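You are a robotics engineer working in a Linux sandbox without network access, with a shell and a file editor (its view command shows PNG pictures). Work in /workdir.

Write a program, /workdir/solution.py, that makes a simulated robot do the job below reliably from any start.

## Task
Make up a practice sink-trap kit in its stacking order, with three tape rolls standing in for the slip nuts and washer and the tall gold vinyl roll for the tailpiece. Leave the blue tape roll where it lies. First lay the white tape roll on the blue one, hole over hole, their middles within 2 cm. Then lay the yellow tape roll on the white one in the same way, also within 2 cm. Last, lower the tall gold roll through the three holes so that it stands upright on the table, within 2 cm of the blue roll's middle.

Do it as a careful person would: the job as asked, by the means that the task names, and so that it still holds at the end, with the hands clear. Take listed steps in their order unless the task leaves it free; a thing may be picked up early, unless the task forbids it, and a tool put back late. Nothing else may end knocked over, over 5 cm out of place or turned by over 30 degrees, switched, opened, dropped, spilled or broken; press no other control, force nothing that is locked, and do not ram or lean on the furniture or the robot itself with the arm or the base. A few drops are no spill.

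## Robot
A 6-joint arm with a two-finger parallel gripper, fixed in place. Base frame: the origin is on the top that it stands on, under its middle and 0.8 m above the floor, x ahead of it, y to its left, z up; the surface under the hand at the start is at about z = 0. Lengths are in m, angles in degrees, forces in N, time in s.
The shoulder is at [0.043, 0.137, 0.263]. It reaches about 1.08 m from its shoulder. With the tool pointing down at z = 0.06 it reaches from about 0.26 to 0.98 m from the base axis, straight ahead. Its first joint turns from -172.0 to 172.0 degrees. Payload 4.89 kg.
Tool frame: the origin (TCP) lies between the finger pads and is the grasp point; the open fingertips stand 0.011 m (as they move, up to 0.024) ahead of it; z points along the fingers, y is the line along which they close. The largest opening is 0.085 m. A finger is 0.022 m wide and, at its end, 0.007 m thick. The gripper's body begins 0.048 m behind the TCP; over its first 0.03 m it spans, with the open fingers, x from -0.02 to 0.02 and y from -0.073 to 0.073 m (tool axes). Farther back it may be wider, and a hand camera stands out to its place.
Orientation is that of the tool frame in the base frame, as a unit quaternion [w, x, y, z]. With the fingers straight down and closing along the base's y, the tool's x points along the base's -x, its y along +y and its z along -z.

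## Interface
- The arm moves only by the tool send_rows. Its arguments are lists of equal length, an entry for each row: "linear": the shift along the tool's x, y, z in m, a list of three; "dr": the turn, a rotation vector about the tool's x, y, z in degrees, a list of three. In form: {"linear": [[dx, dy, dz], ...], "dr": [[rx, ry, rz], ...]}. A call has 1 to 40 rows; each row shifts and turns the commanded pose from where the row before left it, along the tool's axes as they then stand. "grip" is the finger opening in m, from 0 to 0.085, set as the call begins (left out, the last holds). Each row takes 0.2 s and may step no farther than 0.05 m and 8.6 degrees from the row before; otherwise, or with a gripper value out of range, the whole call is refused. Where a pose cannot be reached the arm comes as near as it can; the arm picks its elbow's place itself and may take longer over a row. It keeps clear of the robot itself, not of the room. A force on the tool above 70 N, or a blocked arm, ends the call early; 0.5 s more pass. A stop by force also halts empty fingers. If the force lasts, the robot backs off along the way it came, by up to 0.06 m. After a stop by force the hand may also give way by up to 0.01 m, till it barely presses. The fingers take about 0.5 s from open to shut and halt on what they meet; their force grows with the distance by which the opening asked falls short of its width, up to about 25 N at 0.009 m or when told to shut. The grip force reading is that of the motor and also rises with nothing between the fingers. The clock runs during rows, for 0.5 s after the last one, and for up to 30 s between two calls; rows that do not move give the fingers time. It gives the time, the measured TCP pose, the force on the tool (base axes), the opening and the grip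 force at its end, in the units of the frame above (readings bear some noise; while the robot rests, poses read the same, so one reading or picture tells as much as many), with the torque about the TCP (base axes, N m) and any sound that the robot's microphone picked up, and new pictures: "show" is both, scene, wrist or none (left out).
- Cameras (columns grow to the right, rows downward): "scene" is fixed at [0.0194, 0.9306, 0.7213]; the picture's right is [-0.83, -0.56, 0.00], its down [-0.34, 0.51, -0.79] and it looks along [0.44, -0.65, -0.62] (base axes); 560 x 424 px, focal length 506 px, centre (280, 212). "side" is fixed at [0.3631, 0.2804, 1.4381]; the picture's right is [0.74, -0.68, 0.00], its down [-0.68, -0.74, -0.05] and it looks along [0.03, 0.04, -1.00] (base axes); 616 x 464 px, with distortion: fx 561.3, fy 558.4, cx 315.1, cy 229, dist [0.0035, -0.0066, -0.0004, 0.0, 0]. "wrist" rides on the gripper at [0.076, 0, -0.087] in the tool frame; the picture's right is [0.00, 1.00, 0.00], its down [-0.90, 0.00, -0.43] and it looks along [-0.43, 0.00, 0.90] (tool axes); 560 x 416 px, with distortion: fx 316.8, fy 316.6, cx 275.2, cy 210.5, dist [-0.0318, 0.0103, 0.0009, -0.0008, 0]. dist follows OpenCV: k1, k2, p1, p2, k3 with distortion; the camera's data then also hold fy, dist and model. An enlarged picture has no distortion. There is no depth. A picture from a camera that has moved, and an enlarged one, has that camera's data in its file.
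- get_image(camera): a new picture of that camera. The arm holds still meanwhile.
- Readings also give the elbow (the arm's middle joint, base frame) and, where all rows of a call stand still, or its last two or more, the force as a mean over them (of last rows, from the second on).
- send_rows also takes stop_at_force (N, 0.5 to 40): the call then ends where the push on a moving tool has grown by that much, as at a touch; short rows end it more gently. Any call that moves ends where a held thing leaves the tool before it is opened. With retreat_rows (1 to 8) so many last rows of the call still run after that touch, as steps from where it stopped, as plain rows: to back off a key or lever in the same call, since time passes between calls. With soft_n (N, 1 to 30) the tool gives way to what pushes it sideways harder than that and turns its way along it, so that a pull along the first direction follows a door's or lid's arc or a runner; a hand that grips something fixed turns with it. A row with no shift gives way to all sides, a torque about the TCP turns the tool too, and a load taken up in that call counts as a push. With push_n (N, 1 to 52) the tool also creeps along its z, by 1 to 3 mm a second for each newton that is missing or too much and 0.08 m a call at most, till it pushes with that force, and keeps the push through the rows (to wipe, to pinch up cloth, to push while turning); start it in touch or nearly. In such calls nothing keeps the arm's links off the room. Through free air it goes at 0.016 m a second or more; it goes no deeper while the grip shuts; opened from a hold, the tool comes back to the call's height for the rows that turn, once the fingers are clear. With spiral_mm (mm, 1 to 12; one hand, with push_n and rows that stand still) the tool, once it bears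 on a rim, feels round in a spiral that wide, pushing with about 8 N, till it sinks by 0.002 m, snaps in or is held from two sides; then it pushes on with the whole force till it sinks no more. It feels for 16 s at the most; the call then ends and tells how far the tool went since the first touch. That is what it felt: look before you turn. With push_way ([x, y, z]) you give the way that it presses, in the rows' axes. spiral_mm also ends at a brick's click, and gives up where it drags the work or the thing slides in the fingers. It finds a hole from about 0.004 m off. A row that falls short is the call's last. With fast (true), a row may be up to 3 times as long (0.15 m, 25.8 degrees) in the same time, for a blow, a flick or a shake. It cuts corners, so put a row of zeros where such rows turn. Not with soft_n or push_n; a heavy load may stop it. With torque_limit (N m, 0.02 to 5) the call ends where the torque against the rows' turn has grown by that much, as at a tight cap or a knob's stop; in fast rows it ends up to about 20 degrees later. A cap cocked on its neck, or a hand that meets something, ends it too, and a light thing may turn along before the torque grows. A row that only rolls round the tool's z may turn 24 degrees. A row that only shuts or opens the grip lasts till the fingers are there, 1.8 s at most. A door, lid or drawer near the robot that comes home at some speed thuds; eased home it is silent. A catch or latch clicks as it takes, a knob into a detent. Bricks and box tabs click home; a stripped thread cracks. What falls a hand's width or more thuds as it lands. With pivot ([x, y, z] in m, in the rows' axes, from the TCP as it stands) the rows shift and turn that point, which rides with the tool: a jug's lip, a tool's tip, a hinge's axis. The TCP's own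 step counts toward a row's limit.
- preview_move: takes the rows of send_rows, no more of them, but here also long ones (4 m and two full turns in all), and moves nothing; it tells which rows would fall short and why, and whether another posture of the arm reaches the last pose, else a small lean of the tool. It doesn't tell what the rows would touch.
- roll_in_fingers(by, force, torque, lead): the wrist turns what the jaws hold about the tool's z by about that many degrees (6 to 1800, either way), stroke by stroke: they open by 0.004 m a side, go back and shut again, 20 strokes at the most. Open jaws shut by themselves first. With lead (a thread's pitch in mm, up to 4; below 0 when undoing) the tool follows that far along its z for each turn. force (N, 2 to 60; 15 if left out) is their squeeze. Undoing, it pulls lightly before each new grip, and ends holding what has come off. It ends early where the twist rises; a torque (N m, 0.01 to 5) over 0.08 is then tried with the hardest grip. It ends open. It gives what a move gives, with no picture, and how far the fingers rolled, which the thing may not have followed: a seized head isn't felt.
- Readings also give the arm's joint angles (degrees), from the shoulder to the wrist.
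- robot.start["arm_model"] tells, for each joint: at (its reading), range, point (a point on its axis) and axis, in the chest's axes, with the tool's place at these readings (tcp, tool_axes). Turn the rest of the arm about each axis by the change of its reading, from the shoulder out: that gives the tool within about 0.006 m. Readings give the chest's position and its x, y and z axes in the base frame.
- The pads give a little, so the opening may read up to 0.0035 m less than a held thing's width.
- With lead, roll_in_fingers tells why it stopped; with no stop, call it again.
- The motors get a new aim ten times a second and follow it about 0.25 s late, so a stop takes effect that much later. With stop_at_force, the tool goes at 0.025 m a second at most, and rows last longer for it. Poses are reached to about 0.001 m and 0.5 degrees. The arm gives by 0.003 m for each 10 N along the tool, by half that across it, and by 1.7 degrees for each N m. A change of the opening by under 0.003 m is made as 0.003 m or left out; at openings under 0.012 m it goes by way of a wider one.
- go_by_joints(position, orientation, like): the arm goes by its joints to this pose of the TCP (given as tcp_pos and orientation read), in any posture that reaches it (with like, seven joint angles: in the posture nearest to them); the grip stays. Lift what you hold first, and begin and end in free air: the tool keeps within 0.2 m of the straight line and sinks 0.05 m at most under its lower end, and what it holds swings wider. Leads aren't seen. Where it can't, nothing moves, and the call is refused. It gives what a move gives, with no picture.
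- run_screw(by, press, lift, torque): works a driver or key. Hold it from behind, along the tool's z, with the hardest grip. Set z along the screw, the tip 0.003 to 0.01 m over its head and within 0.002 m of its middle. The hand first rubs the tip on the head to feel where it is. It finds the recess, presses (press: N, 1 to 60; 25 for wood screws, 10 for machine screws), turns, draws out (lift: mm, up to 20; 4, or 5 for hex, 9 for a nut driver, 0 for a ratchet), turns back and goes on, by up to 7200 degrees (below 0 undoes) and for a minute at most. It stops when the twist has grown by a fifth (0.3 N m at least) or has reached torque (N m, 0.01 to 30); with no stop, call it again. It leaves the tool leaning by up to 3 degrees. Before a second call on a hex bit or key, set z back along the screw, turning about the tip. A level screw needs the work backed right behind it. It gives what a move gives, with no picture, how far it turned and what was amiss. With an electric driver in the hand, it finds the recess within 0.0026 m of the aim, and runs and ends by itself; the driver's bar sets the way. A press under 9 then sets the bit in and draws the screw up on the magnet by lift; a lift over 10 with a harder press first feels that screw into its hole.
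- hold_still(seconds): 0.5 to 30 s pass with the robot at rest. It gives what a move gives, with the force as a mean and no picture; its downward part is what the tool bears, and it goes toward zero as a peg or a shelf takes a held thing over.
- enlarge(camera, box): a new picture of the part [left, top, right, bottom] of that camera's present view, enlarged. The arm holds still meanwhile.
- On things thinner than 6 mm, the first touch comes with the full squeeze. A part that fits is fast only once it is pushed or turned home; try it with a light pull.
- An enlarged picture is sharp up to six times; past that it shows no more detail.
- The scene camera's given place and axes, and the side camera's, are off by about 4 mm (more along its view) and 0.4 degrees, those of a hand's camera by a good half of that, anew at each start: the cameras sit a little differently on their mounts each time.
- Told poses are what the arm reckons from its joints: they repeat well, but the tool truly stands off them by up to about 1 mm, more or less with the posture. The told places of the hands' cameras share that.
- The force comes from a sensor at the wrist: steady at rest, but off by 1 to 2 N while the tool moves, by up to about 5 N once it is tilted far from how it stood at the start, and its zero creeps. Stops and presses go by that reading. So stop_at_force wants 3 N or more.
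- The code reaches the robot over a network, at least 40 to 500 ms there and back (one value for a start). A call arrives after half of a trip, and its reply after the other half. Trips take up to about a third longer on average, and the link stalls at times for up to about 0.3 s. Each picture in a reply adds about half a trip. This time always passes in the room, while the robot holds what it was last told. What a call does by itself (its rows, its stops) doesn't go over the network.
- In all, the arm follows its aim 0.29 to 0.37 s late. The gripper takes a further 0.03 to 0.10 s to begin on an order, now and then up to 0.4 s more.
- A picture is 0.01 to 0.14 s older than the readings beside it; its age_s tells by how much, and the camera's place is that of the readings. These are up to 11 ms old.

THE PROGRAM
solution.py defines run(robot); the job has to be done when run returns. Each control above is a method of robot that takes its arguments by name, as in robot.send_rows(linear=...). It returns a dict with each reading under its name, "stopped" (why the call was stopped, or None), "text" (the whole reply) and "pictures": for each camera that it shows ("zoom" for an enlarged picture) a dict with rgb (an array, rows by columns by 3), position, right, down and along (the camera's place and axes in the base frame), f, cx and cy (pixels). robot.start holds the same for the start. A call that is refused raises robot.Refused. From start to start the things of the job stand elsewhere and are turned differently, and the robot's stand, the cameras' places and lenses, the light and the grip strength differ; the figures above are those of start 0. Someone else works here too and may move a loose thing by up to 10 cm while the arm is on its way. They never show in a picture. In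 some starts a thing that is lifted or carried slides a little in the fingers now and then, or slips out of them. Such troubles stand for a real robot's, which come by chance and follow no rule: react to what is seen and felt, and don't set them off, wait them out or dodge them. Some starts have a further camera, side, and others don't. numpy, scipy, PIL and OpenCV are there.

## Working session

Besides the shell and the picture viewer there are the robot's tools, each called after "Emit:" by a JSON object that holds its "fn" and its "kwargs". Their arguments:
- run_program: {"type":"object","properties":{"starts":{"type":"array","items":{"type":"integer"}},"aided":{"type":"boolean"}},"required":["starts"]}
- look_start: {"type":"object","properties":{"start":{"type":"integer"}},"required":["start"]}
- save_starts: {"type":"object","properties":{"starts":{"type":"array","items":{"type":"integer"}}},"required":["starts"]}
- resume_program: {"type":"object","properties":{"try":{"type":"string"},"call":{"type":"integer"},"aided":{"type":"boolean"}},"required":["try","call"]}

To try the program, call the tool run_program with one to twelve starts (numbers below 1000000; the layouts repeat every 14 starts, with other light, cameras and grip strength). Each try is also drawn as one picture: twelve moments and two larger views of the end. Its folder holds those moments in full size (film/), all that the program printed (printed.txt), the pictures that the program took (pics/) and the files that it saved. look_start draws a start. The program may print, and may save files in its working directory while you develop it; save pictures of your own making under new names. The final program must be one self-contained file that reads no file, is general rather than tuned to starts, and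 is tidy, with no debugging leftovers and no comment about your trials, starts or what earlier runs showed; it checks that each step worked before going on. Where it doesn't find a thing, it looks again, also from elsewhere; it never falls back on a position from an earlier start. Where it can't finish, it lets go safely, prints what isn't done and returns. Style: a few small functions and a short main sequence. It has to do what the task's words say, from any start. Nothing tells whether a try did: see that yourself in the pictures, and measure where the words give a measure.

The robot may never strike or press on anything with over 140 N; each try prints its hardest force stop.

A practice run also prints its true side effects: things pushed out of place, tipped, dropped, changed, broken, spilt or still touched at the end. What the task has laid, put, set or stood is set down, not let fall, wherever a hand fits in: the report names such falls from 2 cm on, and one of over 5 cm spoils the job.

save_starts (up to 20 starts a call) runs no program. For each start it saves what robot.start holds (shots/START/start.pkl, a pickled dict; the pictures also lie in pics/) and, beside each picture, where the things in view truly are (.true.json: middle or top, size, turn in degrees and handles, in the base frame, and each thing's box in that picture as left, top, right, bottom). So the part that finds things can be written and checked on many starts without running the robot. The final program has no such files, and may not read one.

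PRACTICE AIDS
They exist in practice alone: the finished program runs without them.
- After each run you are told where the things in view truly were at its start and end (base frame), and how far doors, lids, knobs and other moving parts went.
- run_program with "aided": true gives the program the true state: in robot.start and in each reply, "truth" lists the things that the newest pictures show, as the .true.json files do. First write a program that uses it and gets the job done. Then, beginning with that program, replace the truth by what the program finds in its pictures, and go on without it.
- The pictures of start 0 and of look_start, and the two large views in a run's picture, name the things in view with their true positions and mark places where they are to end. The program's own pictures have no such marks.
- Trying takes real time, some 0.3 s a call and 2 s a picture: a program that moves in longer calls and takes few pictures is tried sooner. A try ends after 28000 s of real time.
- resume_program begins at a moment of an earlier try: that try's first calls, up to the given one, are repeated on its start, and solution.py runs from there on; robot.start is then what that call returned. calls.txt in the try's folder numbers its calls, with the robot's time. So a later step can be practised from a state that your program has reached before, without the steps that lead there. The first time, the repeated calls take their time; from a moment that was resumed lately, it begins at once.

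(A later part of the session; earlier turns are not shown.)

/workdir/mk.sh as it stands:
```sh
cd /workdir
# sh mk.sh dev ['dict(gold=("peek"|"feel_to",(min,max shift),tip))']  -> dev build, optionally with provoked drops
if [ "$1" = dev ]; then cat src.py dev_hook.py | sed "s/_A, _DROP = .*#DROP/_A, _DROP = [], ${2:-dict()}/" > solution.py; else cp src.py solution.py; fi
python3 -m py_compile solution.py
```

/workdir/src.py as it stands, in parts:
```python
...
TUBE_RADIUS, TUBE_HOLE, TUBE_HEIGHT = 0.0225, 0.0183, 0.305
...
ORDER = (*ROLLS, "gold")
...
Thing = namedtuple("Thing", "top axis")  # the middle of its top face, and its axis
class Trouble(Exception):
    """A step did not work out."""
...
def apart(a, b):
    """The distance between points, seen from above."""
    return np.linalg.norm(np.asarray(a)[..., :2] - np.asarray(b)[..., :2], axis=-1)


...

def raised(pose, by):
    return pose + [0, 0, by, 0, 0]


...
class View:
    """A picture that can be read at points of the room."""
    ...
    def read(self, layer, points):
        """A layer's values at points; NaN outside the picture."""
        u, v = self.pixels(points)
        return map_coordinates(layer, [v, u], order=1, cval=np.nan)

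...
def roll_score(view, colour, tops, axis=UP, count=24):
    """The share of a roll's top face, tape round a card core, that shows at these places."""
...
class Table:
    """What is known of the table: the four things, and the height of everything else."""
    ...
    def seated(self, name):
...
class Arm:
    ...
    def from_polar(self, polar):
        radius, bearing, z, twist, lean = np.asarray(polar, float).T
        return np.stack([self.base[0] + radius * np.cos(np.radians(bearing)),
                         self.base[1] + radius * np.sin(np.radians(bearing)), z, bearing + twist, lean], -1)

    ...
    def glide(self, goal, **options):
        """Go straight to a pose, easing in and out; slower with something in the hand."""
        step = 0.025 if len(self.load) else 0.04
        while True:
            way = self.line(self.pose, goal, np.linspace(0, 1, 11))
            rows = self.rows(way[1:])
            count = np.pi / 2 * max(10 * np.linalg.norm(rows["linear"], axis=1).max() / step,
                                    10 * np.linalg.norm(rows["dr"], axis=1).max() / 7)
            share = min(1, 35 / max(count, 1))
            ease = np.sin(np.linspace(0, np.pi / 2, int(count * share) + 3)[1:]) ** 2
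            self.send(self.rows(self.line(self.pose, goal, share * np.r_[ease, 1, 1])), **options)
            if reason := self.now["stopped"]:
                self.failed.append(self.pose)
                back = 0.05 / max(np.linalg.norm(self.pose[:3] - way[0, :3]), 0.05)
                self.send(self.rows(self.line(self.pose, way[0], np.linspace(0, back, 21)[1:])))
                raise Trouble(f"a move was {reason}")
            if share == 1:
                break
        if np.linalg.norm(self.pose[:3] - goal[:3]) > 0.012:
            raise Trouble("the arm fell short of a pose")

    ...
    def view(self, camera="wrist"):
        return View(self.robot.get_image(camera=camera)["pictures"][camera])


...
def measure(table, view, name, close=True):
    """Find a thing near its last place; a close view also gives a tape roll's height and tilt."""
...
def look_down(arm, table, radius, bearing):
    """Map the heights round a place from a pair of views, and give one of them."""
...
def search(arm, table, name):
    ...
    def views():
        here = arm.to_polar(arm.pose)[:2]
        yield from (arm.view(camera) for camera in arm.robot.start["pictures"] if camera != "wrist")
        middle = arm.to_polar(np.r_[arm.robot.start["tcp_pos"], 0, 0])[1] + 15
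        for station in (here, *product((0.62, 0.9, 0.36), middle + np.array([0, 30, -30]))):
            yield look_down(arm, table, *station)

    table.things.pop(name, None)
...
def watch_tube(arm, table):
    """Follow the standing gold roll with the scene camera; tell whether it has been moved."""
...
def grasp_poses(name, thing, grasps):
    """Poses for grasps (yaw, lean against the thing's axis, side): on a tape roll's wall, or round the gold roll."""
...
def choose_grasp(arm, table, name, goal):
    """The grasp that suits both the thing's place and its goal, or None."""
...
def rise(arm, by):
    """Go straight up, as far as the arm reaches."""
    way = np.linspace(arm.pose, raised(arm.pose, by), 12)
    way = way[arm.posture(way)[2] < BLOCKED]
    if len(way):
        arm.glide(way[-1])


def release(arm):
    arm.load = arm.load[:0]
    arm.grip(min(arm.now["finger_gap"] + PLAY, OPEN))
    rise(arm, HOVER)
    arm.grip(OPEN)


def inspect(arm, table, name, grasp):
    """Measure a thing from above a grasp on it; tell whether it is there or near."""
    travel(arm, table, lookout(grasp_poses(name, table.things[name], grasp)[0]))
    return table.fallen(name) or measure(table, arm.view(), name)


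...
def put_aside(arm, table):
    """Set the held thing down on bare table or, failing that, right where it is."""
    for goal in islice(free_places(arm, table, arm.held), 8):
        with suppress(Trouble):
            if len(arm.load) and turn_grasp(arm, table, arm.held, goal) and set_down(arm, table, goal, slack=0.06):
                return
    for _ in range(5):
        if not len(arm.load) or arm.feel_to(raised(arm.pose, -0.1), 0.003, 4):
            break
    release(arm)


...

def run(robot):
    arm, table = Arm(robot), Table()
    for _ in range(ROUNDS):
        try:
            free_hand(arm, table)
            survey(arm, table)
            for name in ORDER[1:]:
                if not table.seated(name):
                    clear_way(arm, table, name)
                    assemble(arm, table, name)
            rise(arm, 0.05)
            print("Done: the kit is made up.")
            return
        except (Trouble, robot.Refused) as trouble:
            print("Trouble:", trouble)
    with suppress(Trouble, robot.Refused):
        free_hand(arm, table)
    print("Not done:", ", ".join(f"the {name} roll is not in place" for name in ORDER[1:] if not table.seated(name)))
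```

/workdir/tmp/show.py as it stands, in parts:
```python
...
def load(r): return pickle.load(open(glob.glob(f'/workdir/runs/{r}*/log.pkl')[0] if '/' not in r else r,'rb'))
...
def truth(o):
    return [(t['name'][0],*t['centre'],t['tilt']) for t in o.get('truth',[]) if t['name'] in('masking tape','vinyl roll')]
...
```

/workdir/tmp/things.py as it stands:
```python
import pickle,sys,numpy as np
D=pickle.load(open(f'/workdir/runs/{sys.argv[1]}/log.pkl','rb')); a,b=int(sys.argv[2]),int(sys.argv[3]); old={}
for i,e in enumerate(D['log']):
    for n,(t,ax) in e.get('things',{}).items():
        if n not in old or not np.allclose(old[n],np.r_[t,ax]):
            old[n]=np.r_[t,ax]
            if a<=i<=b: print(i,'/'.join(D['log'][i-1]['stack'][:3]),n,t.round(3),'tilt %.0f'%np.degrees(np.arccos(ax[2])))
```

```bash
cd /workdir && cat > tmp/t16.py <<'E'
# any thing (clutter too) whose true place changes while not held
import pickle,glob,sys,numpy as np
for f in sorted(glob.glob('/workdir/runs/%s*/log.pkl'%sys.argv[1])):
    try: D=pickle.load(open(f,'rb'))['log']
    except Exception: continue
    seen={}; out=[]; held=False
    for i,e in enumerate(D):
        o=e['out']
        if e['kw'].get('grip')==0: held=True
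        cur={}
        for t in o.get('truth',[]):
            if 'centre' in t: cur.setdefault(t['name'],[]).append(np.array(t['centre']))
        for n,cs in cur.items():
            for c in cs:
                old=seen.setdefault(n,[])
                d=min([np.linalg.norm(c-x) for x in old],default=None)
                if d is None or d>.008:
                    job=n in('masking tape','vinyl roll')
                    if d is not None and ((job and not held and (len(old)>=3 or n[0]=='v')) or (not job and len(cs)<=len(old) and n not in('vinyl wad','stir stick','mixing cup','resin ball','key ring blank','eye bolt','tumbler lid'))): out.append((i,n,c.round(3).tolist(),round(d,3)))
                    old.append(c)
        if held and e['kw'].get('grip',0)>.08: held=False
    if out: print(f.split('/')[-2],out[:5])
E
python3 tmp/t16.py 0 | cut -c1-260; python3 tmp/show.py 015_start58 72 90 | cut -c1-220;  python3 tmp/show.py 015_start58 120 135 | cut -c1-220
```

```text
008_start5 [(347, 'masking tape', [0.148, 0.458, 0.038], np.float64(0.01)), (347, 'masking tape', [0.146, 0.478, 0.062], np.float64(0.028))]
009_start5 [(116, 'vinyl overhang', [0.249, 0.765, 0.036], np.float64(0.016)), (116, 'long vinyl strip', [0.306, 0.71, 0.01], np.float64(0.012))]
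009_start7 [(252, 'weeding pen', [0.662, 0.108, 0.008], np.float64(0.02)), (252, 'weeding pen button', [0.693, 0.168, 0.006], np.float64(0.017)), (252, 'vinyl sheet', [0.763, 0.007, 0.0], np.float64(0.013))]
012_start30 [(121, 'masking tape', [0.488, 0.267, 0.062], np.float64(0.008))]
012_start35 [(107, 'weeding pen', [0.679, 0.084, 0.006], np.float64(0.012)), (107, 'weeding pen button', [0.706, 0.146, 0.006], np.float64(0.014)), (121, 'vinyl sheet', [0.786, -0.02, 0.0], np.float64(0.028))]
012_start36 [(129, 'masking tape', [0.354, 0.033, 0.038], np.float64(0.008))]
013_start30 [(116, 'weeding pen', [0.725, 0.106, 0.006], np.float64(0.059))]
014_start47 [(122, 'vinyl overhang', [0.257, 0.787, 0.037], np.float64(0.039)), (122, 'snowflake tumbler', [0.353, 0.749, 0.037], np.float64(0.039)), (123, 'vinyl overhang', [0.261, 0.796, 0.037], np.float64(0.01)), (123, 'snowflake tumbler', [0.356, 0.758, 0.
72 111s assemble/pick/grip 0.777 0.644 0.029 y  30 l 16 g0.0202 F [-1.7, -0.7, 0.3]   ('m', 0.757, 0.685, 0.013, 0)
73 114s assemble/pick/glide 0.777 0.644 0.168 y  30 l 16 g0.0202 F [-1.0, -0.4, -1.7]   ('m', 0.757, 0.685, 0.152, 0)
75 119s assemble/peek/travel/glide 0.589 0.413 0.193 y  10 l 16 g0.0000 F [-1.3, 0.1, -0.2] stopped in row 19: the held thing left the tool; the commanded pose is now the measured one  ('m', 0.596, 0.473, 0.013, 0)
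76 121s free_hand/release/grip 0.589 0.413 0.193 y  10 l 16 g0.0259 F [-1.2, 0.4, 0.0]  
77 124s free_hand/release/rise/glide 0.589 0.413 0.333 y  10 l 16 g0.0259 F [-0.7, -0.1, -0.9]  
78 126s free_hand/release/grip 0.589 0.413 0.333 y  10 l 16 g0.0853 F [-0.6, 0.2, -0.6]  
79 127s free_hand/grip 0.589 0.413 0.333 y  10 l 16 g0.0853 F [-1.1, 0.1, -0.6]  
81 132s survey/locate/look_down/travel/glide 0.524 0.082 0.440 y  14 l  2 g0.0853 F [-0.3, 0.2, -0.4]  
83 134s survey/locate/look_down/glide 0.509 0.143 0.440 y  14 l  1 g0.0853 F [-1.2, -1.0, -1.0]  
87 139s survey/search/locate/look_down/travel/glide 0.575 0.414 0.439 y  41 l  2 g0.0853 F [-0.7, -0.8, -0.9]  
89 141s survey/search/locate/look_down/glide 0.532 0.461 0.440 y  41 l  2 g0.0853 F [0.1, -0.2, -0.7]  
120 194s assemble/pick/inspect/travel/glide 0.531 0.163 0.418 y  13 l  0 g0.0853 F [-1.2, -1.0, -0.2]  
121 196s assemble/pick/inspect/travel/glide 0.572 0.126 0.413 y  -0 l -0 g0.0853 F [-0.1, 0.6, -1.1]  
123 198s assemble/pick/glide 0.572 0.126 0.323 y  -0 l -0 g0.0713 F [-0.3, -0.1, -0.4]  
124 202s assemble/pick/feel_to 0.573 0.126 0.273 y  -0 l -0 g0.0713 F [-0.3, -0.4, 0.6]  
125 204s assemble/pick/grip 0.573 0.127 0.274 y   0 l -0 g0.0443 F [-1.2, -0.6, 2.8]   ('v', 0.573, 0.124, 0.153, 1)
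126 206s assemble/pick/glide 0.573 0.127 0.368 y   0 l  0 g0.0000 F [-0.1, -0.5, -1.4] stopped in row 7: the held thing left the tool; the commanded pose is now the measured one  ('v', 0.573, 0.11, 0.153, 1)
127 208s free_hand/grip 0.573 0.126 0.368 y   0 l  0 g0.0853 F [0.2, 0.0, -1.1]  
128 survey/search/<genexpr>/views/<genexpr>/view get_image  ('v', 0.573, 0.108, 0.153, 0)
130 211s survey/search/locate/look_down/travel/glide 0.526 0.067 0.440 y  12 l  2 g0.0853 F [-0.2, -0.3, -0.3]  
132 214s survey/search/locate/look_down/glide 0.513 0.129 0.440 y  12 l  1 g0.0853 F [-0.5, -1.2, -0.3]  
135 216s survey/locate/look_down/travel/glide 0.470 0.232 0.440 y  33 l -1 g0.0853 F [-0.2, -1.1, -0.5]  
```

```bash
cd /workdir && cat > tmp/t17.py <<'E'
import pickle,glob,sys,numpy as np
sys.path[:0]=['/workdir/tmp']
import show
for f in sorted(glob.glob('/workdir/runs/%s*/log.pkl'%sys.argv[1])):
    try: D=pickle.load(open(f,'rb'))['log']
    except Exception: continue
    for i,e in enumerate(D):
        o=e['out']
        if e['call']=='send_rows' and e['kw'].get('grip')==0: g=o
        if e['call']=='send_rows' and 'left the tool' in str(o['stopped']):
            k='v' if g['finger_gap']>.035 else 'm'
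            after=[t for d in D[i+1:i+8] for t in show.truth(d['out']) if t[0]==k]
            p=np.array(o['tcp_pos']); t=min(after,key=lambda t:np.linalg.norm(np.array(t[1:3])-p[:2])) if after else None
            print(f.split('/')[-2],i,k,e['stack'][1],'dz %.2f dxy %.2f'%(p[2]-g['tcp_pos'][2],np.linalg.norm(p[:2]-g['tcp_pos'][:2])),'->',t, 'off %.2f'%np.linalg.norm(np.array(t[1:3])-p[:2]) if t else '')
E
python3 tmp/t17.py 0
```

```text
007_start13 90 m travel dz 0.22 dxy 0.23 -> None 
007_start2 89 m travel dz 0.14 dxy 0.30 -> None 
008_start13 48 m pick dz 0.06 dxy 0.00 -> ('m', 0.094, 0.689, 0.013, 0) off 0.05
008_start13 131 v pick dz 0.09 dxy 0.00 -> None 
010_start14 168 m peek dz 0.13 dxy 0.19 -> ('m', 0.589, 0.338, 0.025, 14) off 0.06
010_start14 223 v peek dz 0.11 dxy 0.09 -> ('v', 0.389, 0.235, 0.153, 0) off 0.04
011_start20 97 v pick dz 0.11 dxy 0.00 -> ('v', 0.297, 0.471, 0.153, 0) off 0.00
012_start33 74 m pick dz 0.12 dxy 0.00 -> ('m', 0.328, 0.947, 0.017, 5) off 0.07
012_start33 154 v pick dz 0.13 dxy 0.00 -> ('v', -0.066, 0.581, 0.021, 90) off 0.16
013_start39 52 m pick dz 0.14 dxy 0.00 -> ('m', 0.041, 0.652, 0.013, 0) off 0.05
013_start40 54 m peek dz 0.14 dxy 0.11 -> ('m', 0.372, 0.403, 0.013, 0) off 0.03
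013_start40 111 m peek dz 0.14 dxy 0.31 -> ('m', 0.42, 0.377, 0.013, 0) off 0.04
013_start40 142 m pick dz 0.07 dxy 0.00 -> ('m', 0.418, 0.376, 0.013, 0) off 0.05
014_start52 103 v pick dz 0.12 dxy 0.00 -> ('v', 0.527, 0.319, 0.153, 0) off 0.01
014_start55 51 m pick dz 0.11 dxy 0.00 -> ('m', 0.099, 0.687, 0.013, 0) off 0.05
014_start55 87 m pick dz 0.08 dxy 0.00 -> ('m', 0.099, 0.684, 0.013, 0) off 0.05
015_start58 75 m peek dz 0.16 dxy 0.30 -> ('m', 0.596, 0.473, 0.013, 0) off 0.06
015_start58 126 v pick dz 0.09 dxy 0.00 -> ('v', 0.573, 0.111, 0.153, 1) off 0.02
```

```bash
cd /workdir && python3 - <<'E'
s=open('src.py').read()
def rep(a,b,n=1):
    global s
    assert s.count(a)==n,(a,s.count(a)); s=s.replace(a,b)
rep('''        while True:
            way = self.line''','''        for _ in range(6):  # a long way takes several calls
            way = self.line''')
rep('''            yield look_down(arm, table, *station)
''','''            with suppress(Trouble):
                yield look_down(arm, table, *station)
''')
rep('''            rise(arm, 0.05)
            print("Done''','''            check_kit(arm, table)
            print("Done''')
rep('''def run(robot):''','''def check_kit(arm, table):
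    """Make sure that the stack still lies round the gold roll, and take the hand well clear."""
    if not (measure(table, arm.view(), "yellow", close=False) and all(map(table.seated, ORDER[1:]))):
        raise Trouble("the stack has shifted")
    rise(arm, 0.05)


def run(robot):''')
open('src.py','w').write(s)
E
cat > tmp/t18.py <<'E'
import pickle,sys,glob,numpy as np
sys.path[:0]=['/workdir','/workdir/tmp']
from src import *
for f in sorted(glob.glob('/workdir/runs/01[345]*/log.pkl')):
    D=pickle.load(open(f,'rb'))['log']
    if D[-1]['stack'][0]!='rise': continue
    e=[e for e in D if e['call']=='get_image'][-1]
    T=Table(); T.things={k:Thing(*x) for k,x in D[-1]['things'].items()}; T.laid=set(ORDER[1:]); old=T.things['yellow'].top
    v=View(e['pics']['wrist']); ok=measure(T,v,'yellow',close=False); t=T.things
    print(f.split('/')[-2],ok,'score %.2f shift %.1f'%(roll_score(v,'yellow',t['yellow'].top),1e3*apart(old,t['yellow'].top)),[T.seated(n) for n in ORDER[1:]],
      'w-b %.1f y-w %.1f y-b %.1f g-b %.1f'%tuple(1e3*apart(t[a].top,t[b].top) for a,b in(('white','blue'),('yellow','white'),('yellow','blue'),('gold','blue'))))
E
python3 tmp/t18.py
```

```text
013_start38 True score 0.71 shift 0.3 [np.True_, np.True_, np.True_] w-b 2.5 y-w 2.1 y-b 1.5 g-b 4.8
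013_start39 True score 0.71 shift 0.4 [np.True_, np.True_, np.True_] w-b 3.5 y-w 2.1 y-b 5.3 g-b 3.6
014_start46 True score 0.75 shift 0.2 [np.True_, np.True_, np.True_] w-b 2.5 y-w 3.0 y-b 2.9 g-b 1.5
014_start47 True score 0.75 shift 0.7 [np.True_, np.True_, np.True_] w-b 5.7 y-w 2.5 y-b 6.6 g-b 4.3
014_start49 True score 0.75 shift 0.4 [np.True_, np.True_, np.True_] w-b 4.8 y-w 6.4 y-b 9.6 g-b 3.6
014_start52 True score 0.79 shift 0.3 [np.True_, np.True_, np.True_] w-b 4.4 y-w 11.1 y-b 6.7 g-b 1.9
014_start54 True score 0.75 shift 0.3 [np.True_, np.True_, np.True_] w-b 1.7 y-w 2.4 y-b 2.3 g-b 1.6
014_start55 True score 0.71 shift 0.5 [np.True_, np.True_, np.True_] w-b 4.2 y-w 1.2 y-b 3.6 g-b 4.3
015_start56 True score 0.75 shift 0.2 [np.True_, np.True_, np.True_] w-b 1.2 y-w 0.4 y-b 0.9 g-b 0.4
015_start57 True score 0.75 shift 0.4 [np.True_, np.True_, np.True_] w-b 3.3 y-w 2.3 y-b 5.1 g-b 3.3
015_start58 True score 0.75 shift 0.6 [np.True_, np.True_, np.True_] w-b 5.1 y-w 4.8 y-b 9.9 g-b 5.0
015_start59 True score 0.70 shift 0.3 [np.True_, np.True_, np.True_] w-b 1.9 y-w 0.3 y-b 2.2 g-b 3.6
015_start61 True score 0.75 shift 0.4 [np.True_, np.True_, np.True_] w-b 6.7 y-w 9.5 y-b 10.1 g-b 4.6
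015_start62 True score 0.75 shift 0.3 [np.True_, np.True_, np.True_] w-b 1.3 y-w 2.6 y-b 1.9 g-b 1.3
015_start64 True score 0.71 shift 0.3 [np.True_, np.True_, np.True_] w-b 1.7 y-w 1.9 y-b 3.5 g-b 5.7
015_start65 True score 0.72 shift 0.5 [np.True_, np.True_, np.True_] w-b 4.0 y-w 2.0 y-b 5.8 g-b 2.3
015_start67 True score 0.71 shift 0.4 [np.True_, np.True_, np.True_] w-b 3.8 y-w 0.6 y-b 3.6 g-b 3.9
```

```bash
cd /workdir && awk 'length>120{print FILENAME":"FNR": "length": "$0}' src.py; python3 - <<'E'
import ast,re,collections
s=open('/workdir/src.py').read(); t=ast.parse(s)
names=[]
for n in ast.walk(t):
    if isinstance(n,(ast.FunctionDef,ast.ClassDef)): names.append(n.name)
    if isinstance(n,(ast.Import,ast.ImportFrom)): names+= [a.asname or a.name for a in n.names]
    if isinstance(n,ast.Name) and isinstance(n.ctx,ast.Store): names.append(n.id)
    if isinstance(n,ast.Attribute) and isinstance(n.ctx,ast.Store): names.append(n.attr)
print([n for n in set(names) if len(re.findall(r'\b%s\b'%n,s))<2])
print(sorted([(n.end_lineno-n.lineno+1,n.name) for n in ast.walk(t) if isinstance(n,ast.FunctionDef)])[-10:])
E
wc -l src.py; sed -n '/^# -* handling/,$p' src.py
```

```text
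src.py:465: 123:         poses = arm.from_polar(np.linspace(ways[:, :-1], ways[:, 1:], 24, axis=2).reshape(-1, 5)).reshape(len(ways), -1, 5)
['run']
[(18, 'assemble'), (18, 'fit_circle'), (18, 'run'), (18, 'search'), (20, 'glide'), (22, 'plan_way'), (22, 'stereo_points'), (25, 'measure'), (32, 'pick'), (33, 'posture')]
860 src.py
# ---------------------------------------------------------------- handling

def fingertip_drop(lean):
    """How far the shut fingers reach below the TCP, and a margin."""
    return 0.023 * np.cos(np.radians(lean)) + 0.011 * np.sin(np.radians(abs(lean))) + 0.003


def grasp_poses(name, thing, grasps):
    """Poses for grasps (yaw, lean against the thing's axis, side): on a tape roll's wall, or round the gold roll."""
    yaw, lean, side = np.atleast_2d(grasps).T
    forward = thing.axis[0] * np.cos(np.radians(yaw)) + thing.axis[1] * np.sin(np.radians(yaw))
    poses = np.c_[np.tile(thing.top, (len(yaw), 1)), yaw, np.degrees(np.arctan2(-forward, thing.axis[2]))]
    if name == "gold":
        reach = np.outer(TUBE_GRIP - 0.005 * np.sin(np.radians(abs(lean))), UP)
    else:
        reach = np.c_[0.012 * np.sin(np.radians(lean)), ROLL_WALL * side, ROLL_HEIGHT - fingertip_drop(lean)]
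    poses += np.c_[dot(frames(poses), reach[:, None]), 0 * lean, lean]
    poses[:, 2] = np.maximum(poses[:, 2], fingertip_drop(poses[:, 4]) - 0.002)
    return poses


def lookout(poses):
    """Poses above grasps, drawn back at a strong lean so that the hand camera has the thing in view."""
    above = raised(poses, HOVER)
    above[..., :2] -= 0.11 * ramp(abs(poses[..., 4:]), 12, 40) * frames(poses)[..., :2, 2]
    return above


def grasp_costs(arm, table, name, thing, grasps):
    """How awkward grasps are; the pads have to lie along the thing's axis."""
    poses = grasp_poses(name, thing, grasps.reshape(-1, 3))
    twist = (poses[:, 3] - arm.to_polar(np.r_[thing.top, 0, 0])[1] + 195) % 360 - 180
    near = [other for other, (top, _) in table.things.items() if other == name or apart(top, thing.top) < 0.03]
    cost = pose_costs(arm, table, poses, near) + pose_costs(arm, table, lookout(poses), near) / 3
    cost += sum(arm.posture(raised(poses, by))[2] / 3 for by in (0.06, HOVER))
    cost += (poses[:, 4] / 28) ** 2 + (twist / 250) ** 2 + (frames(poses)[..., 1] @ thing.axis / 0.04) ** 2
    wrists = (poses[:, :3] - 0.3 * frames(poses)[..., 2])[:, :2]  # best kept between the base and the work
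    cost += 50 * ramp(np.min([off_segment(wrists, arm.base[:2], home[:2]) for home in table.homes], 0), 0.22, 0.34)
    return cost.reshape(grasps.shape[:-1])


def choose_grasp(arm, table, name, goal):
    """The grasp that suits both the thing's place and its goal, or None."""
    ends, leans = [table.things[name]], TUBE_LEANS if name == "gold" else LEANS
    if table.fallen(name):  # its top is the end that fell away from its foot
        top, axis = ends[0]
        ends = sorted([*ends, Thing(top - TUBE_HEIGHT * axis, -axis)], key=lambda end: -apart(end.top, arm.foot))
        leans = 2 * LEANS
    grasps = np.stack(np.meshgrid(YAWS, leans, (-1, 1), indexing="ij"), -1)
    cost = np.array([grasp_costs(arm, table, name, end, grasps) + 60 * rank for rank, end in enumerate(ends)])
    cost += grasp_costs(arm, table, name, Thing(goal, UP), grasps).min(0)
    end, *grasp = np.unravel_index(cost.argmin(), cost.shape)
    table.things[name] = ends[end]
    return grasps[tuple(grasp)] if cost.min() < BLOCKED / 3 else None


def turn_grasp(arm, table, name, goal):
    """Choose the yaw at which the held thing is best set down; tell whether one will do."""
    grasps = np.array([[yaw, *arm.grasp[1:]] for yaw in YAWS])
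    cost = grasp_costs(arm, table, name, Thing(goal, UP), grasps)
    arm.grasp = grasps[cost.argmin()]
    return cost.min() < BLOCKED


def rise(arm, by):
    """Go straight up, as far as the arm reaches."""
    way = np.linspace(arm.pose, raised(arm.pose, by), 12)
    way = way[arm.posture(way)[2] < BLOCKED]
    if len(way):
        arm.glide(way[-1])


def release(arm):
    arm.load = arm.load[:0]
    arm.grip(min(arm.now["finger_gap"] + PLAY, OPEN))
    rise(arm, HOVER)
    arm.grip(OPEN)


def inspect(arm, table, name, grasp):
    """Measure a thing from above a grasp on it; tell whether it is there or near."""
    travel(arm, table, lookout(grasp_poses(name, table.things[name], grasp)[0]))
    return table.fallen(name) or measure(table, arm.view(), name)


def pick(arm, table, name, goal):
    """Take a thing, with a grasp that will do at its goal too, and lift it."""
    for _ in range(5):
        grasp, seen = choose_grasp(arm, table, name, goal), table.things[name]
        if grasp is None:
            raise Trouble(f"there is no clear grasp on the {name} roll")
        if not inspect(arm, table, name, grasp):
            raise Trouble(f"the {name} roll is no longer there")
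        thing = table.things[name]
        if apart(seen.top, thing.top) < 0.015 and seen.axis @ thing.axis > 0.995 and (
                name == "gold" or not watch_tube(arm, table)):
            break
    else:
        raise Trouble(f"the {name} roll does not stay put")
    pose = grasp_poses(name, thing, grasp)[0]
    width = 2 * TUBE_RADIUS if name == "gold" else ROLL_RADIUS - ROLL_HOLE
    arm.glide(raised(pose, 0.05), grip=width + PLAY)
    arm.feel_to(pose, 0.004, 5)
    if arm.pose[2] - pose[2] > 0.008 or abs(arm.grip(0) - width) > 0.008:
        arm.failed.append(pose)
        del table.things[name]
        release(arm)
        raise Trouble(f"the fingers did not shut on the {name} roll")
    if name == "gold":
        balls, radius = np.linspace(thing.top, thing.top - (TUBE_HEIGHT - 0.02) * thing.axis, 10), 0.025
    else:
        balls, radius = thing.top - 0.0125 * thing.axis + 0.045 * spokes(12, thing.axis), 0.015
    arm.load = np.c_[(balls - pose[:3]) @ frames(pose), np.full(len(balls), radius)]
    arm.held, arm.grasp = name, grasp
    table.laid.discard(name)
    table.take(name)
    arm.glide(raised(pose, HOVER))


def set_down(arm, table, goal, slack):
    """Lower the held thing, which may have slid by the slack, and let it go at its goal; tell whether it got there."""
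    pose = grasp_poses(arm.held, Thing(goal, UP), arm.grasp)[0]
    hover = raised(pose, HOVER if arm.held == "gold" else 0.07)
    travel(arm, table, hover)
    touched = arm.feel_to(raised(pose, 0.006), 0.003, 4) or arm.feel_to(raised(pose, -0.03), 0.001, 3)
    if not touched or arm.pose[2] - pose[2] > slack:
        arm.glide(hover)
        return False
    table.things[arm.held] = Thing(goal, UP)
    release(arm)
    return True


def peek(arm, table, top):
    """Take a view of a tape roll's top past the held thing."""
    yaw, lean, side = arm.grasp
    if arm.held == "gold":
        poses = raised(grasp_poses("gold", Thing(table.seat("gold"), UP), arm.grasp), HOVER)
    else:
        poses = np.array([np.r_[top - frames(np.r_[top, yaw + turn, lean]) @ [x, 0.03 * side, z], yaw + turn, lean]
                          for turn in (0, 20, -20, 40, -40, 70, -70) for z in (0.15, 0.2) for x in (0.04, 0, 0.08)])
    travel(arm, table, poses[np.argmin(pose_costs(arm, table, poses) + 0.2 * np.arange(len(poses)))])
    return arm.view()


def assemble(arm, table, name):
    """Bring a thing to its seat and check that it sits there."""
    base = ORDER[ORDER.index(name) - 1]
    if table.fallen(name):
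        raise Trouble("the gold roll has fallen over")
    pick(arm, table, name, table.seat(name))
    for _ in range(4):
        seen = table.things[base]
        turn_grasp(arm, table, name, table.seat(name))
        view = peek(arm, table, seen.top)
        if not measure(table, view, base, close=name != "gold") or base != "blue" and not table.seated(base):
            raise Trouble(f"the {base} roll is no longer in its place")
        moved = name != "gold" and watch_tube(arm, table) or apart(seen.top, table.things[base].top) > 0.015
        if not moved and set_down(arm, table, table.seat(name), slack=0.06 if name == "gold" else 0.03):
            table.laid.add(name)
            break
    if not (name in table.laid and inspect(arm, table, name, arm.grasp) and table.seated(name)):
        raise Trouble(f"the {name} roll did not come to its seat")


def free_places(arm, table, name):
    """Tops for a thing on bare table in the work area, the smoothest and most out of the others' way first."""
    rough = maximum_filter(np.minimum(abs(table.heights), 1), footprint=apart(np.indices((13, 13)).T, [6, 6]) < 6.5)
    free = (rough < 0.024) & (apart(table.cells[..., None, :], table.homes).min(-1) < 0.15)
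    places = table.cells[free]
    cost = 30 * rough[free] + apart(places, arm.pose) + 3 * (abs(apart(places, arm.base) - 0.65) > 0.2)
    for other in set(table.things) - {name}:
        cost += 10 * (table.distance(other, places) < 0.1)
        cost -= 3 * np.minimum(off_segment(places, arm.base[:2], table.things[other].top[:2]), 0.22)
    while len(places) and np.isfinite(cost.min()):
        place = places[cost.argmin()]
        yield np.r_[place, TUBE_HEIGHT if name == "gold" else ROLL_HEIGHT]
        cost[apart(places, place) < 0.08] = np.inf


def put_aside(arm, table):
    """Set the held thing down on bare table or, failing that, right where it is."""
    for goal in islice(free_places(arm, table, arm.held), 8):
        with suppress(Trouble):
            if len(arm.load) and turn_grasp(arm, table, arm.held, goal) and set_down(arm, table, goal, slack=0.06):
                return
    for _ in range(5):
        if not len(arm.load) or arm.feel_to(raised(arm.pose, -0.1), 0.003, 4):
            break
    release(arm)


def clear_way(arm, table, name):
    """Move later things aside that lie on this one or its seat, or bar every grasp; stand a fallen roll up."""
    for other in reversed(ORDER[ORDER.index(name):]):
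        if other == name:
            move = table.fallen(name)
        else:
            move = table.distance(other, np.array([table.seat(name), table.things[name].top])).min() < ROLL_RADIUS
            move |= other == "gold" and choose_grasp(arm, table, name, table.seat(name)) is None
        if move:
            pick(arm, table, other, next(free_places(arm, table, other), table.things[other].top))
            put_aside(arm, table)
            survey(arm, table)


def free_hand(arm, table):
    """Leave the hand empty and open above the things."""
    if len(arm.load):
        put_aside(arm, table)
    elif arm.pose[2] < VIEW_HEIGHT - 0.1:
        release(arm)
    arm.grip(OPEN)


def check_kit(arm, table):
    """Make sure that the stack still lies round the gold roll, and take the hand well clear."""
    if not (measure(table, arm.view(), "yellow", close=False) and all(map(table.seated, ORDER[1:]))):
        raise Trouble("the stack has shifted")
    rise(arm, 0.05)


def run(robot):
    arm, table = Arm(robot), Table()
    for _ in range(ROUNDS):
        try:
            free_hand(arm, table)
            survey(arm, table)
            for name in ORDER[1:]:
                if not table.seated(name):
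                    clear_way(arm, table, name)
                    assemble(arm, table, name)
            check_kit(arm, table)
            print("Done: the kit is made up.")
            return
        except (Trouble, robot.Refused) as trouble:
            print("Trouble:", trouble)
    with suppress(Trouble, robot.Refused):
        free_hand(arm, table)
    print("Not done:", ", ".join(f"the {name} roll is not in place" for name in ORDER[1:] if not table.seated(name)))
```

```bash
cd /workdir && python3 - <<'E'
s=open('src.py').read()
def rep(a,b,n=1):
    global s
    assert s.count(a)==n,(a,s.count(a)); s=s.replace(a,b)
def cut(a,b,new=''):
    global s
    i=s.index(a); j=s.index(b,i); s=s[:i]+new+s[j:]
rep('''        poses = arm.from_polar(np.linspace(ways[:, :-1], ways[:, 1:], 24, axis=2).reshape(-1, 5)).reshape(len(ways), -1, 5)
''','''        polar = np.linspace(ways[:, :-1], ways[:, 1:], 24, axis=2).reshape(-1, 5)
        poses = arm.from_polar(polar).reshape(len(ways), -1, 5)
''')
cut('def pick(arm','''    width = 2 * TUBE_RADIUS''','''def approach(arm, table, name, goal):
    """Come over a thing till it is seen where it was expected; give a grasp that will do at its goal too."""
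    for _ in range(5):
        grasp, expected = choose_grasp(arm, table, name, goal), table.things[name]
        if grasp is None:
            raise Trouble(f"there is no clear grasp on the {name} roll")
        if not inspect(arm, table, name, grasp):
            raise Trouble(f"the {name} roll is no longer there")
        top, axis = table.things[name]
        in_place = apart(top, expected.top) < 0.015 and axis @ expected.axis > 0.995
        if in_place and (name == "gold" or not watch_tube(arm, table)):
            return grasp
    raise Trouble(f"the {name} roll does not stay put")


def pick(arm, table, name, goal):
    """Take a thing and lift it."""
    grasp, thing = approach(arm, table, name, goal), table.things[name]
    pose = grasp_poses(name, thing, grasp)[0]
''')
rep('''def release(arm):
''','''def release(arm):
    """Let go with little play, so that nothing is nudged, and open fully once above it."""
''')
rep('''def raised(pose, by):''','''def raised(pose, by):''')
open('src.py','w').write(s)
E
sh mk.sh dev 'dict(gold=("feel_to",(0.0,0.012),0))'; cp src.py tmp/src_v6.py
```

```text
(no output)
```

Emit:
{"fn": "run_program", "kwargs": {"starts": [70,73,79], "aided": true}}

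```text
start 70: the program ran to its end; ended at 877 s after 630 calls; force stops 0; side effects: masking tape tipped; picture: runs/016_start70/film.png
truly, at the start (base frame, m): masking tape middle [0.395, 0.517, 0.013], turned 106.0 degrees; masking tape middle [0.564, 0.231, 0.013], turned -135.0 degrees; masking tape middle [0.685, 0.561, 0.013], turned 128.0 degrees; vinyl roll middle [0.347, 0.226, 0.153], turned 33.0 degrees; craft table top [0.693, 0.297, 0.0], turned -135.0 degrees; vinyl overhang middle [0.667, 0.395, 0.036], its own corners [[0.664, 0.399, 0.0], [0.664, 0.399, 0.0], [0.668, 0.391, 0.0], [0.668, 0.391, 0.0]], 39% lying open; long vinyl strip middle [0.673, 0.316, 0.012], its own corners [[0.682, 0.267, 0.027], [0.661, 0.378, 0.002], [0.666, 0.379, 0.001], [0.683, 0.266, 0.021]], 100% lying open; snowflake tumbler middle [0.708, 0.301, 0.037], turned -156.0 degrees
truly, at the end (base frame, m): masking tape middle [0.564, 0.232, 0.038], turned 46.0 degrees; masking tape middle [0.565, 0.23, 0.013], turned -135.0 degrees; masking tape middle [0.531, -0.166, 0.056], turned 62.0 degrees; vinyl roll middle [0.508, 0.558, 0.153], turned -77.0 degrees; craft table top [0.693, 0.297, 0.0], turned -135.0 degrees
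truly, parts that move: alcohol spray trigger turns from 0 (shut) to 20 (open) degrees: -0 at the start, -0 to -0 on the way, -0 at the end; weeding pen button slides from 0 (shut) to 5 (open) mm: -0 at the start, -0 to -0 on the way, -0 at the end; UV lamp key slides from 0 (shut) to 2 (open) mm: -0 at the start, -0 to -0 on the way, -0 at the end
Trouble: the gold roll slipped out of the fingers
Trouble: the gold roll slipped out of the fingers
Trouble: the yellow roll is not to be found
Trouble: the yellow roll is not to be found
Trouble: the yellow roll is not to be found
Trouble: the yellow roll is not to be found
Trouble: the yellow roll is not to be found
Trouble: the yellow roll is not to be found
Trouble: the yellow roll is not to be found
Trouble: the yellow roll is not to be found
Not done: the yellow roll is not in place, the gold roll is not in place

start 73: the program ran to its end; ended at 220 s after 141 calls; force stops 0; side effects: vinyl roll was dropped, not set down; vinyl roll was let fall 12 cm into its place; picture: runs/016_start73/film.png
truly, at the start (base frame, m): masking tape middle [0.106, 0.622, 0.013], turned -54.0 degrees; masking tape middle [0.138, 0.403, 0.013], turned -90.0 degrees; masking tape middle [0.141, 0.819, 0.013], turned 173.0 degrees; vinyl roll middle [0.307, 0.485, 0.153], turned -140.0 degrees; craft table top [0.33, 0.65, 0.0], turned -90.0 degrees; vinyl overhang middle [0.242, 0.701, 0.036], its own corners [[0.238, 0.702, 0.0], [0.238, 0.702, 0.0], [0.247, 0.699, 0.0], [0.247, 0.699, 0.0]], 39% lying open
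truly, at the end (base frame, m): masking tape middle [0.137, 0.405, 0.038], turned -46.0 degrees; masking tape middle [0.138, 0.403, 0.013], turned -90.0 degrees; masking tape middle [0.138, 0.406, 0.063], turned 168.0 degrees; vinyl roll middle [0.138, 0.403, 0.153], turned -126.0 degrees; craft table top [0.33, 0.65, 0.0], turned -90.0 degrees
truly, parts that move: alcohol spray trigger turns from 0 (shut) to 20 (open) degrees: -0 at the start, -0 to -0 on the way, -0 at the end; weeding pen button slides from 0 (shut) to 5 (open) mm: -0 at the start, -0 to -0 on the way, -0 at the end
Trouble: the gold roll slipped out of the fingers
Done: the kit is made up.

start 79: the program ran to its end; ended at 939 s after 552 calls; force stops 0; side effects: vinyl roll tipped; vinyl roll on the floor; masking tape on the floor; vinyl roll was dropped, not set down; picture: runs/016_start79/film.png
truly, at the start (base frame, m): masking tape middle [0.438, 0.474, 0.013], turned -179.0 degrees; masking tape middle [0.41, 0.232, 0.013], turned -135.0 degrees; masking tape middle [0.665, 0.642, 0.013], turned -17.0 degrees; vinyl roll middle [0.607, 0.206, 0.153], turned 122.0 degrees; blank tumbler middle [0.474, -0.085, 0.103], turned -135.0 degrees; tumbler cradle middle [0.371, 0.025, 0.021], turned -135.0 degrees; weeding pen middle [0.668, 0.089, 0.007], turned -24.0 degrees
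truly, at the end (base frame, m): masking tape middle [0.342, 0.264, 0.028], turned 172.0 degrees; masking tape middle [0.413, 0.231, 0.013], turned -135.0 degrees; masking tape middle [-0.101, 0.637, -0.787], turned -57.0 degrees; vinyl roll middle [0.074, 0.917, -0.779], turned -126.0 degrees; blank tumbler middle [0.474, -0.085, 0.103], turned -135.0 degrees
truly, parts that move: alcohol spray trigger turns from 0 (shut) to 20 (open) degrees: -0 at the start, -0 to -0 on the way, -0 at the end; weeding pen button slides from 0 (shut) to 5 (open) mm: -0 at the start, -0 to -0 on the way, -0 at the end; UV lamp key slides from 0 (shut) to 2 (open) mm: -0 at the start, -0 to -0 on the way, -0 at the end
Trouble: the gold roll slipped out of the fingers
Trouble: the gold roll slipped out of the fingers
Trouble: the gold roll is not to be found
Trouble: the gold roll is not to be found
Trouble: the gold roll is not to be found
Trouble: the gold roll is not to be found
Trouble: the gold roll is not to be found
Trouble: the gold roll is not to be found
Trouble: the gold roll is not to be found
Trouble: the gold roll is not to be found
Not done: the gold roll is not in place
```

```bash
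cd /workdir && f(){ python3 tmp/show.py $1 $2 $3 | sed 's/stopped in row.*tool got/TOUCH/; s/stopped in row.*measured one/STOP/' | cut -c1-250; python3 tmp/things.py $1 $2 $3; echo; }; f 016_start70 97 128; f 016_start79 106 140
```

```text
99 152s survey/search/locate/look_down/travel/glide 0.453 0.260 0.440 y  37 l-19 g0.0852 F [1.3, -1.4, -1.4]  
101 154s survey/search/locate/look_down/glide 0.414 0.312 0.440 y  38 l-19 g0.0852 F [0.9, -1.3, -1.2]  
104 158s survey/locate/look_down/travel/glide 0.521 0.176 0.440 y  24 l  2 g0.0852 F [0.1, 0.8, -1.0]  
106 160s survey/locate/look_down/glide 0.495 0.235 0.440 y  25 l  2 g0.0852 F [0.3, -0.2, -1.8]  
110 163s assemble/pick/approach/inspect/travel/glide 0.346 0.224 0.413 y  -0 l -4 g0.0852 F [-0.6, 0.0, -0.8]  
112 165s assemble/pick/glide 0.345 0.225 0.324 y  -0 l -4 g0.0712 F [-0.3, -0.4, -1.1]  
113 169s assemble/pick/feel_to 0.345 0.225 0.274 y  -0 l -4 g0.0712 F [0.0, -1.0, -1.1]  
114 170s assemble/pick/grip 0.345 0.225 0.274 y  -0 l -4 g0.0432 F [-0.3, -0.5, -1.5]  
115 174s assemble/pick/glide 0.345 0.225 0.413 y   0 l -4 g0.0432 F [0.0, -0.3, -2.4]   ('v', 0.345, 0.225, 0.292, 1)
117 178s assemble/peek/travel/glide 0.563 0.231 0.413 y  12 l -4 g0.0432 F [-0.3, -1.0, -2.4]   ('v', 0.562, 0.232, 0.291, 0)
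120 180s assemble/set_down/travel/glide 0.563 0.232 0.413 y  12 l -4 g0.0432 F [-0.2, -0.6, -2.4]  
121 187s assemble/set_down/feel_to 0.555 0.235 0.414 y  12 l -4 g0.0000 F [0.2, -0.1, -0.9]   ('m', 0.564, 0.232, 0.038, 0) ('m', 0.449, 0.378, 0.043, 143) ('v', 0.479, 0.347, 0.052, 102)
122 189s free_hand/grip 0.555 0.235 0.414 y  12 l -4 g0.0852 F [0.0, -0.2, -0.8]  
125 193s survey/search/locate/look_down/travel/glide 0.421 0.301 0.440 y  44 l  1 g0.0852 F [-0.5, 0.1, -0.8]  
127 195s survey/search/locate/look_down/glide 0.378 0.348 0.440 y  44 l  0 g0.0852 F [0.0, -0.6, -0.8]  
98 survey/search/<genexpr> gold [0.352 0.224 0.305] tilt 0
103 survey/search/locate gold [0.346 0.224 0.305] tilt 0
108 survey/locate/look_down yellow [0.562 0.231 0.075] tilt 0
112 assemble/pick/approach gold [0.345 0.225 0.305] tilt 0
119 assemble/peek/view yellow [0.562 0.231 0.075] tilt 0
124 survey/search/<genexpr> gold [0.353 0.487 0.022] tilt 90

108 180s survey/locate/look_down/travel/glide 0.470 0.232 0.440 y  34 l-13 g0.0851 F [-0.3, 0.3, -0.3]  
110 182s survey/locate/look_down/glide 0.435 0.286 0.440 y  33 l-13 g0.0851 F [-0.2, 0.0, -0.2]  
114 187s assemble/pick/approach/inspect/travel/glide 0.613 0.200 0.413 y -12 l -0 g0.0851 F [-0.5, 0.0, 0.0]  
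116 190s assemble/pick/glide 0.611 0.201 0.323 y -12 l -0 g0.0711 F [-0.4, 0.2, 0.3]  
117 194s assemble/pick/feel_to 0.611 0.201 0.272 y -12 l -0 g0.0711 F [0.0, -0.1, 0.0]  
118 196s assemble/pick/grip 0.611 0.201 0.272 y -12 l -0 g0.0448 F [-0.2, 0.0, 0.2]  
119 199s assemble/pick/glide 0.611 0.200 0.413 y -12 l -0 g0.0444 F [-0.2, -0.1, -1.5]   ('v', 0.611, 0.201, 0.293, 1)
121 204s assemble/peek/travel/glide 0.407 0.229 0.412 y  18 l  0 g0.0444 F [0.1, 0.3, -1.3]   ('v', 0.407, 0.229, 0.292, 0)
124 206s assemble/set_down/travel/glide 0.406 0.230 0.413 y  18 l -0 g0.0444 F [0.0, -0.5, -1.0]  
125 214s assemble/set_down/feel_to 0.399 0.237 0.413 y  18 l  0 g0.0000 F [-0.6, -0.3, -0.1]   ('m', 0.342, 0.264, 0.028, 18) ('m', 0.413, 0.231, 0.013, 0) ('m', -0.101, 0.637, -0.787, 0) ('v', 0.074, 0.917, -0.779, 90)
126 216s free_hand/grip 0.399 0.237 0.413 y  18 l  0 g0.0847 F [-0.3, -0.4, -0.1]  
130 221s survey/search/<genexpr>/views/look_down/travel/glide 0.463 0.244 0.439 y  35 l-13 g0.0847 F [-0.9, -0.3, -0.6]  
132 223s survey/search/<genexpr>/views/look_down/glide 0.427 0.295 0.441 y  35 l-13 g0.0847 F [0.0, -0.7, 0.4]  
135 228s survey/search/<genexpr>/views/look_down/travel/glide 0.551 0.271 0.440 y  32 l  2 g0.0847 F [-0.2, 0.3, -0.2]  
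137 230s survey/search/<genexpr>/views/look_down/glide 0.516 0.326 0.440 y  32 l  2 g0.0847 F [0.2, -0.5, 0.4]  
140 235s survey/search/<genexpr>/views/look_down/travel/glide 0.349 0.480 0.440 y  63 l  1 g0.0847 F [0.3, -1.3, -0.4]  
107 survey/search/locate gold [0.613 0.201 0.305] tilt 0
112 survey/locate/look_down yellow [0.407 0.229 0.075] tilt 0
116 assemble/pick/approach gold [0.611 0.201 0.305] tilt 0
123 assemble/peek/view yellow [0.405 0.229 0.075] tilt 0
```

View /workdir/runs/016_start79/film.png

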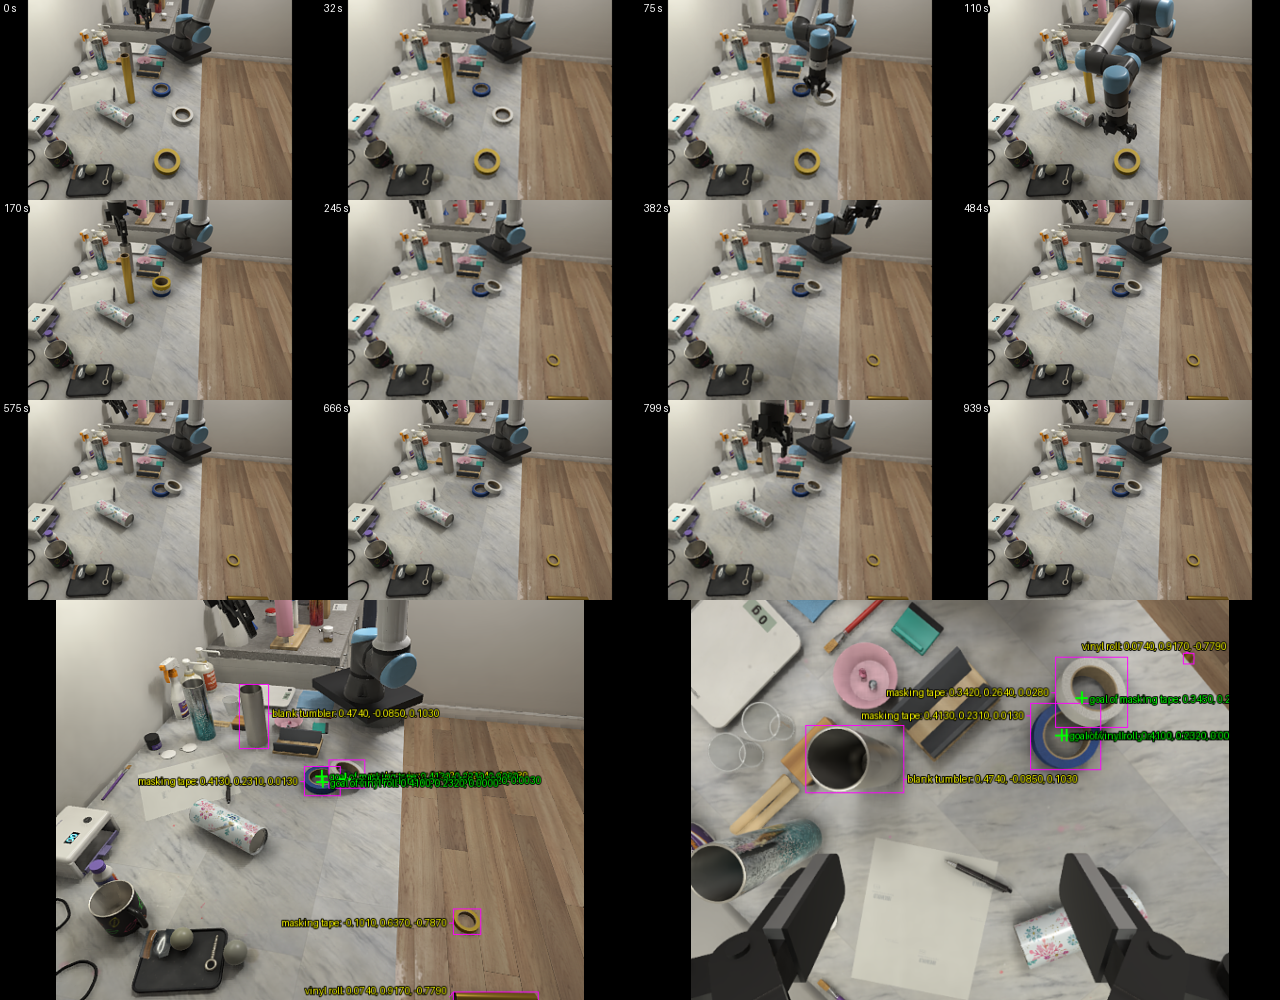

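```bash
cd /workdir && sh mk.sh && cmp src.py solution.py && grep -c -i -E "pickle|truth|open\(|_DROP" solution.py; md5sum solution.py; ls runs/016_start73
```

```text
3
124dcfe63175159a2103d40f750362cf  solution.py
calls.txt
film
film.png
log.pkl
pics
printed.txt
solution.py
```

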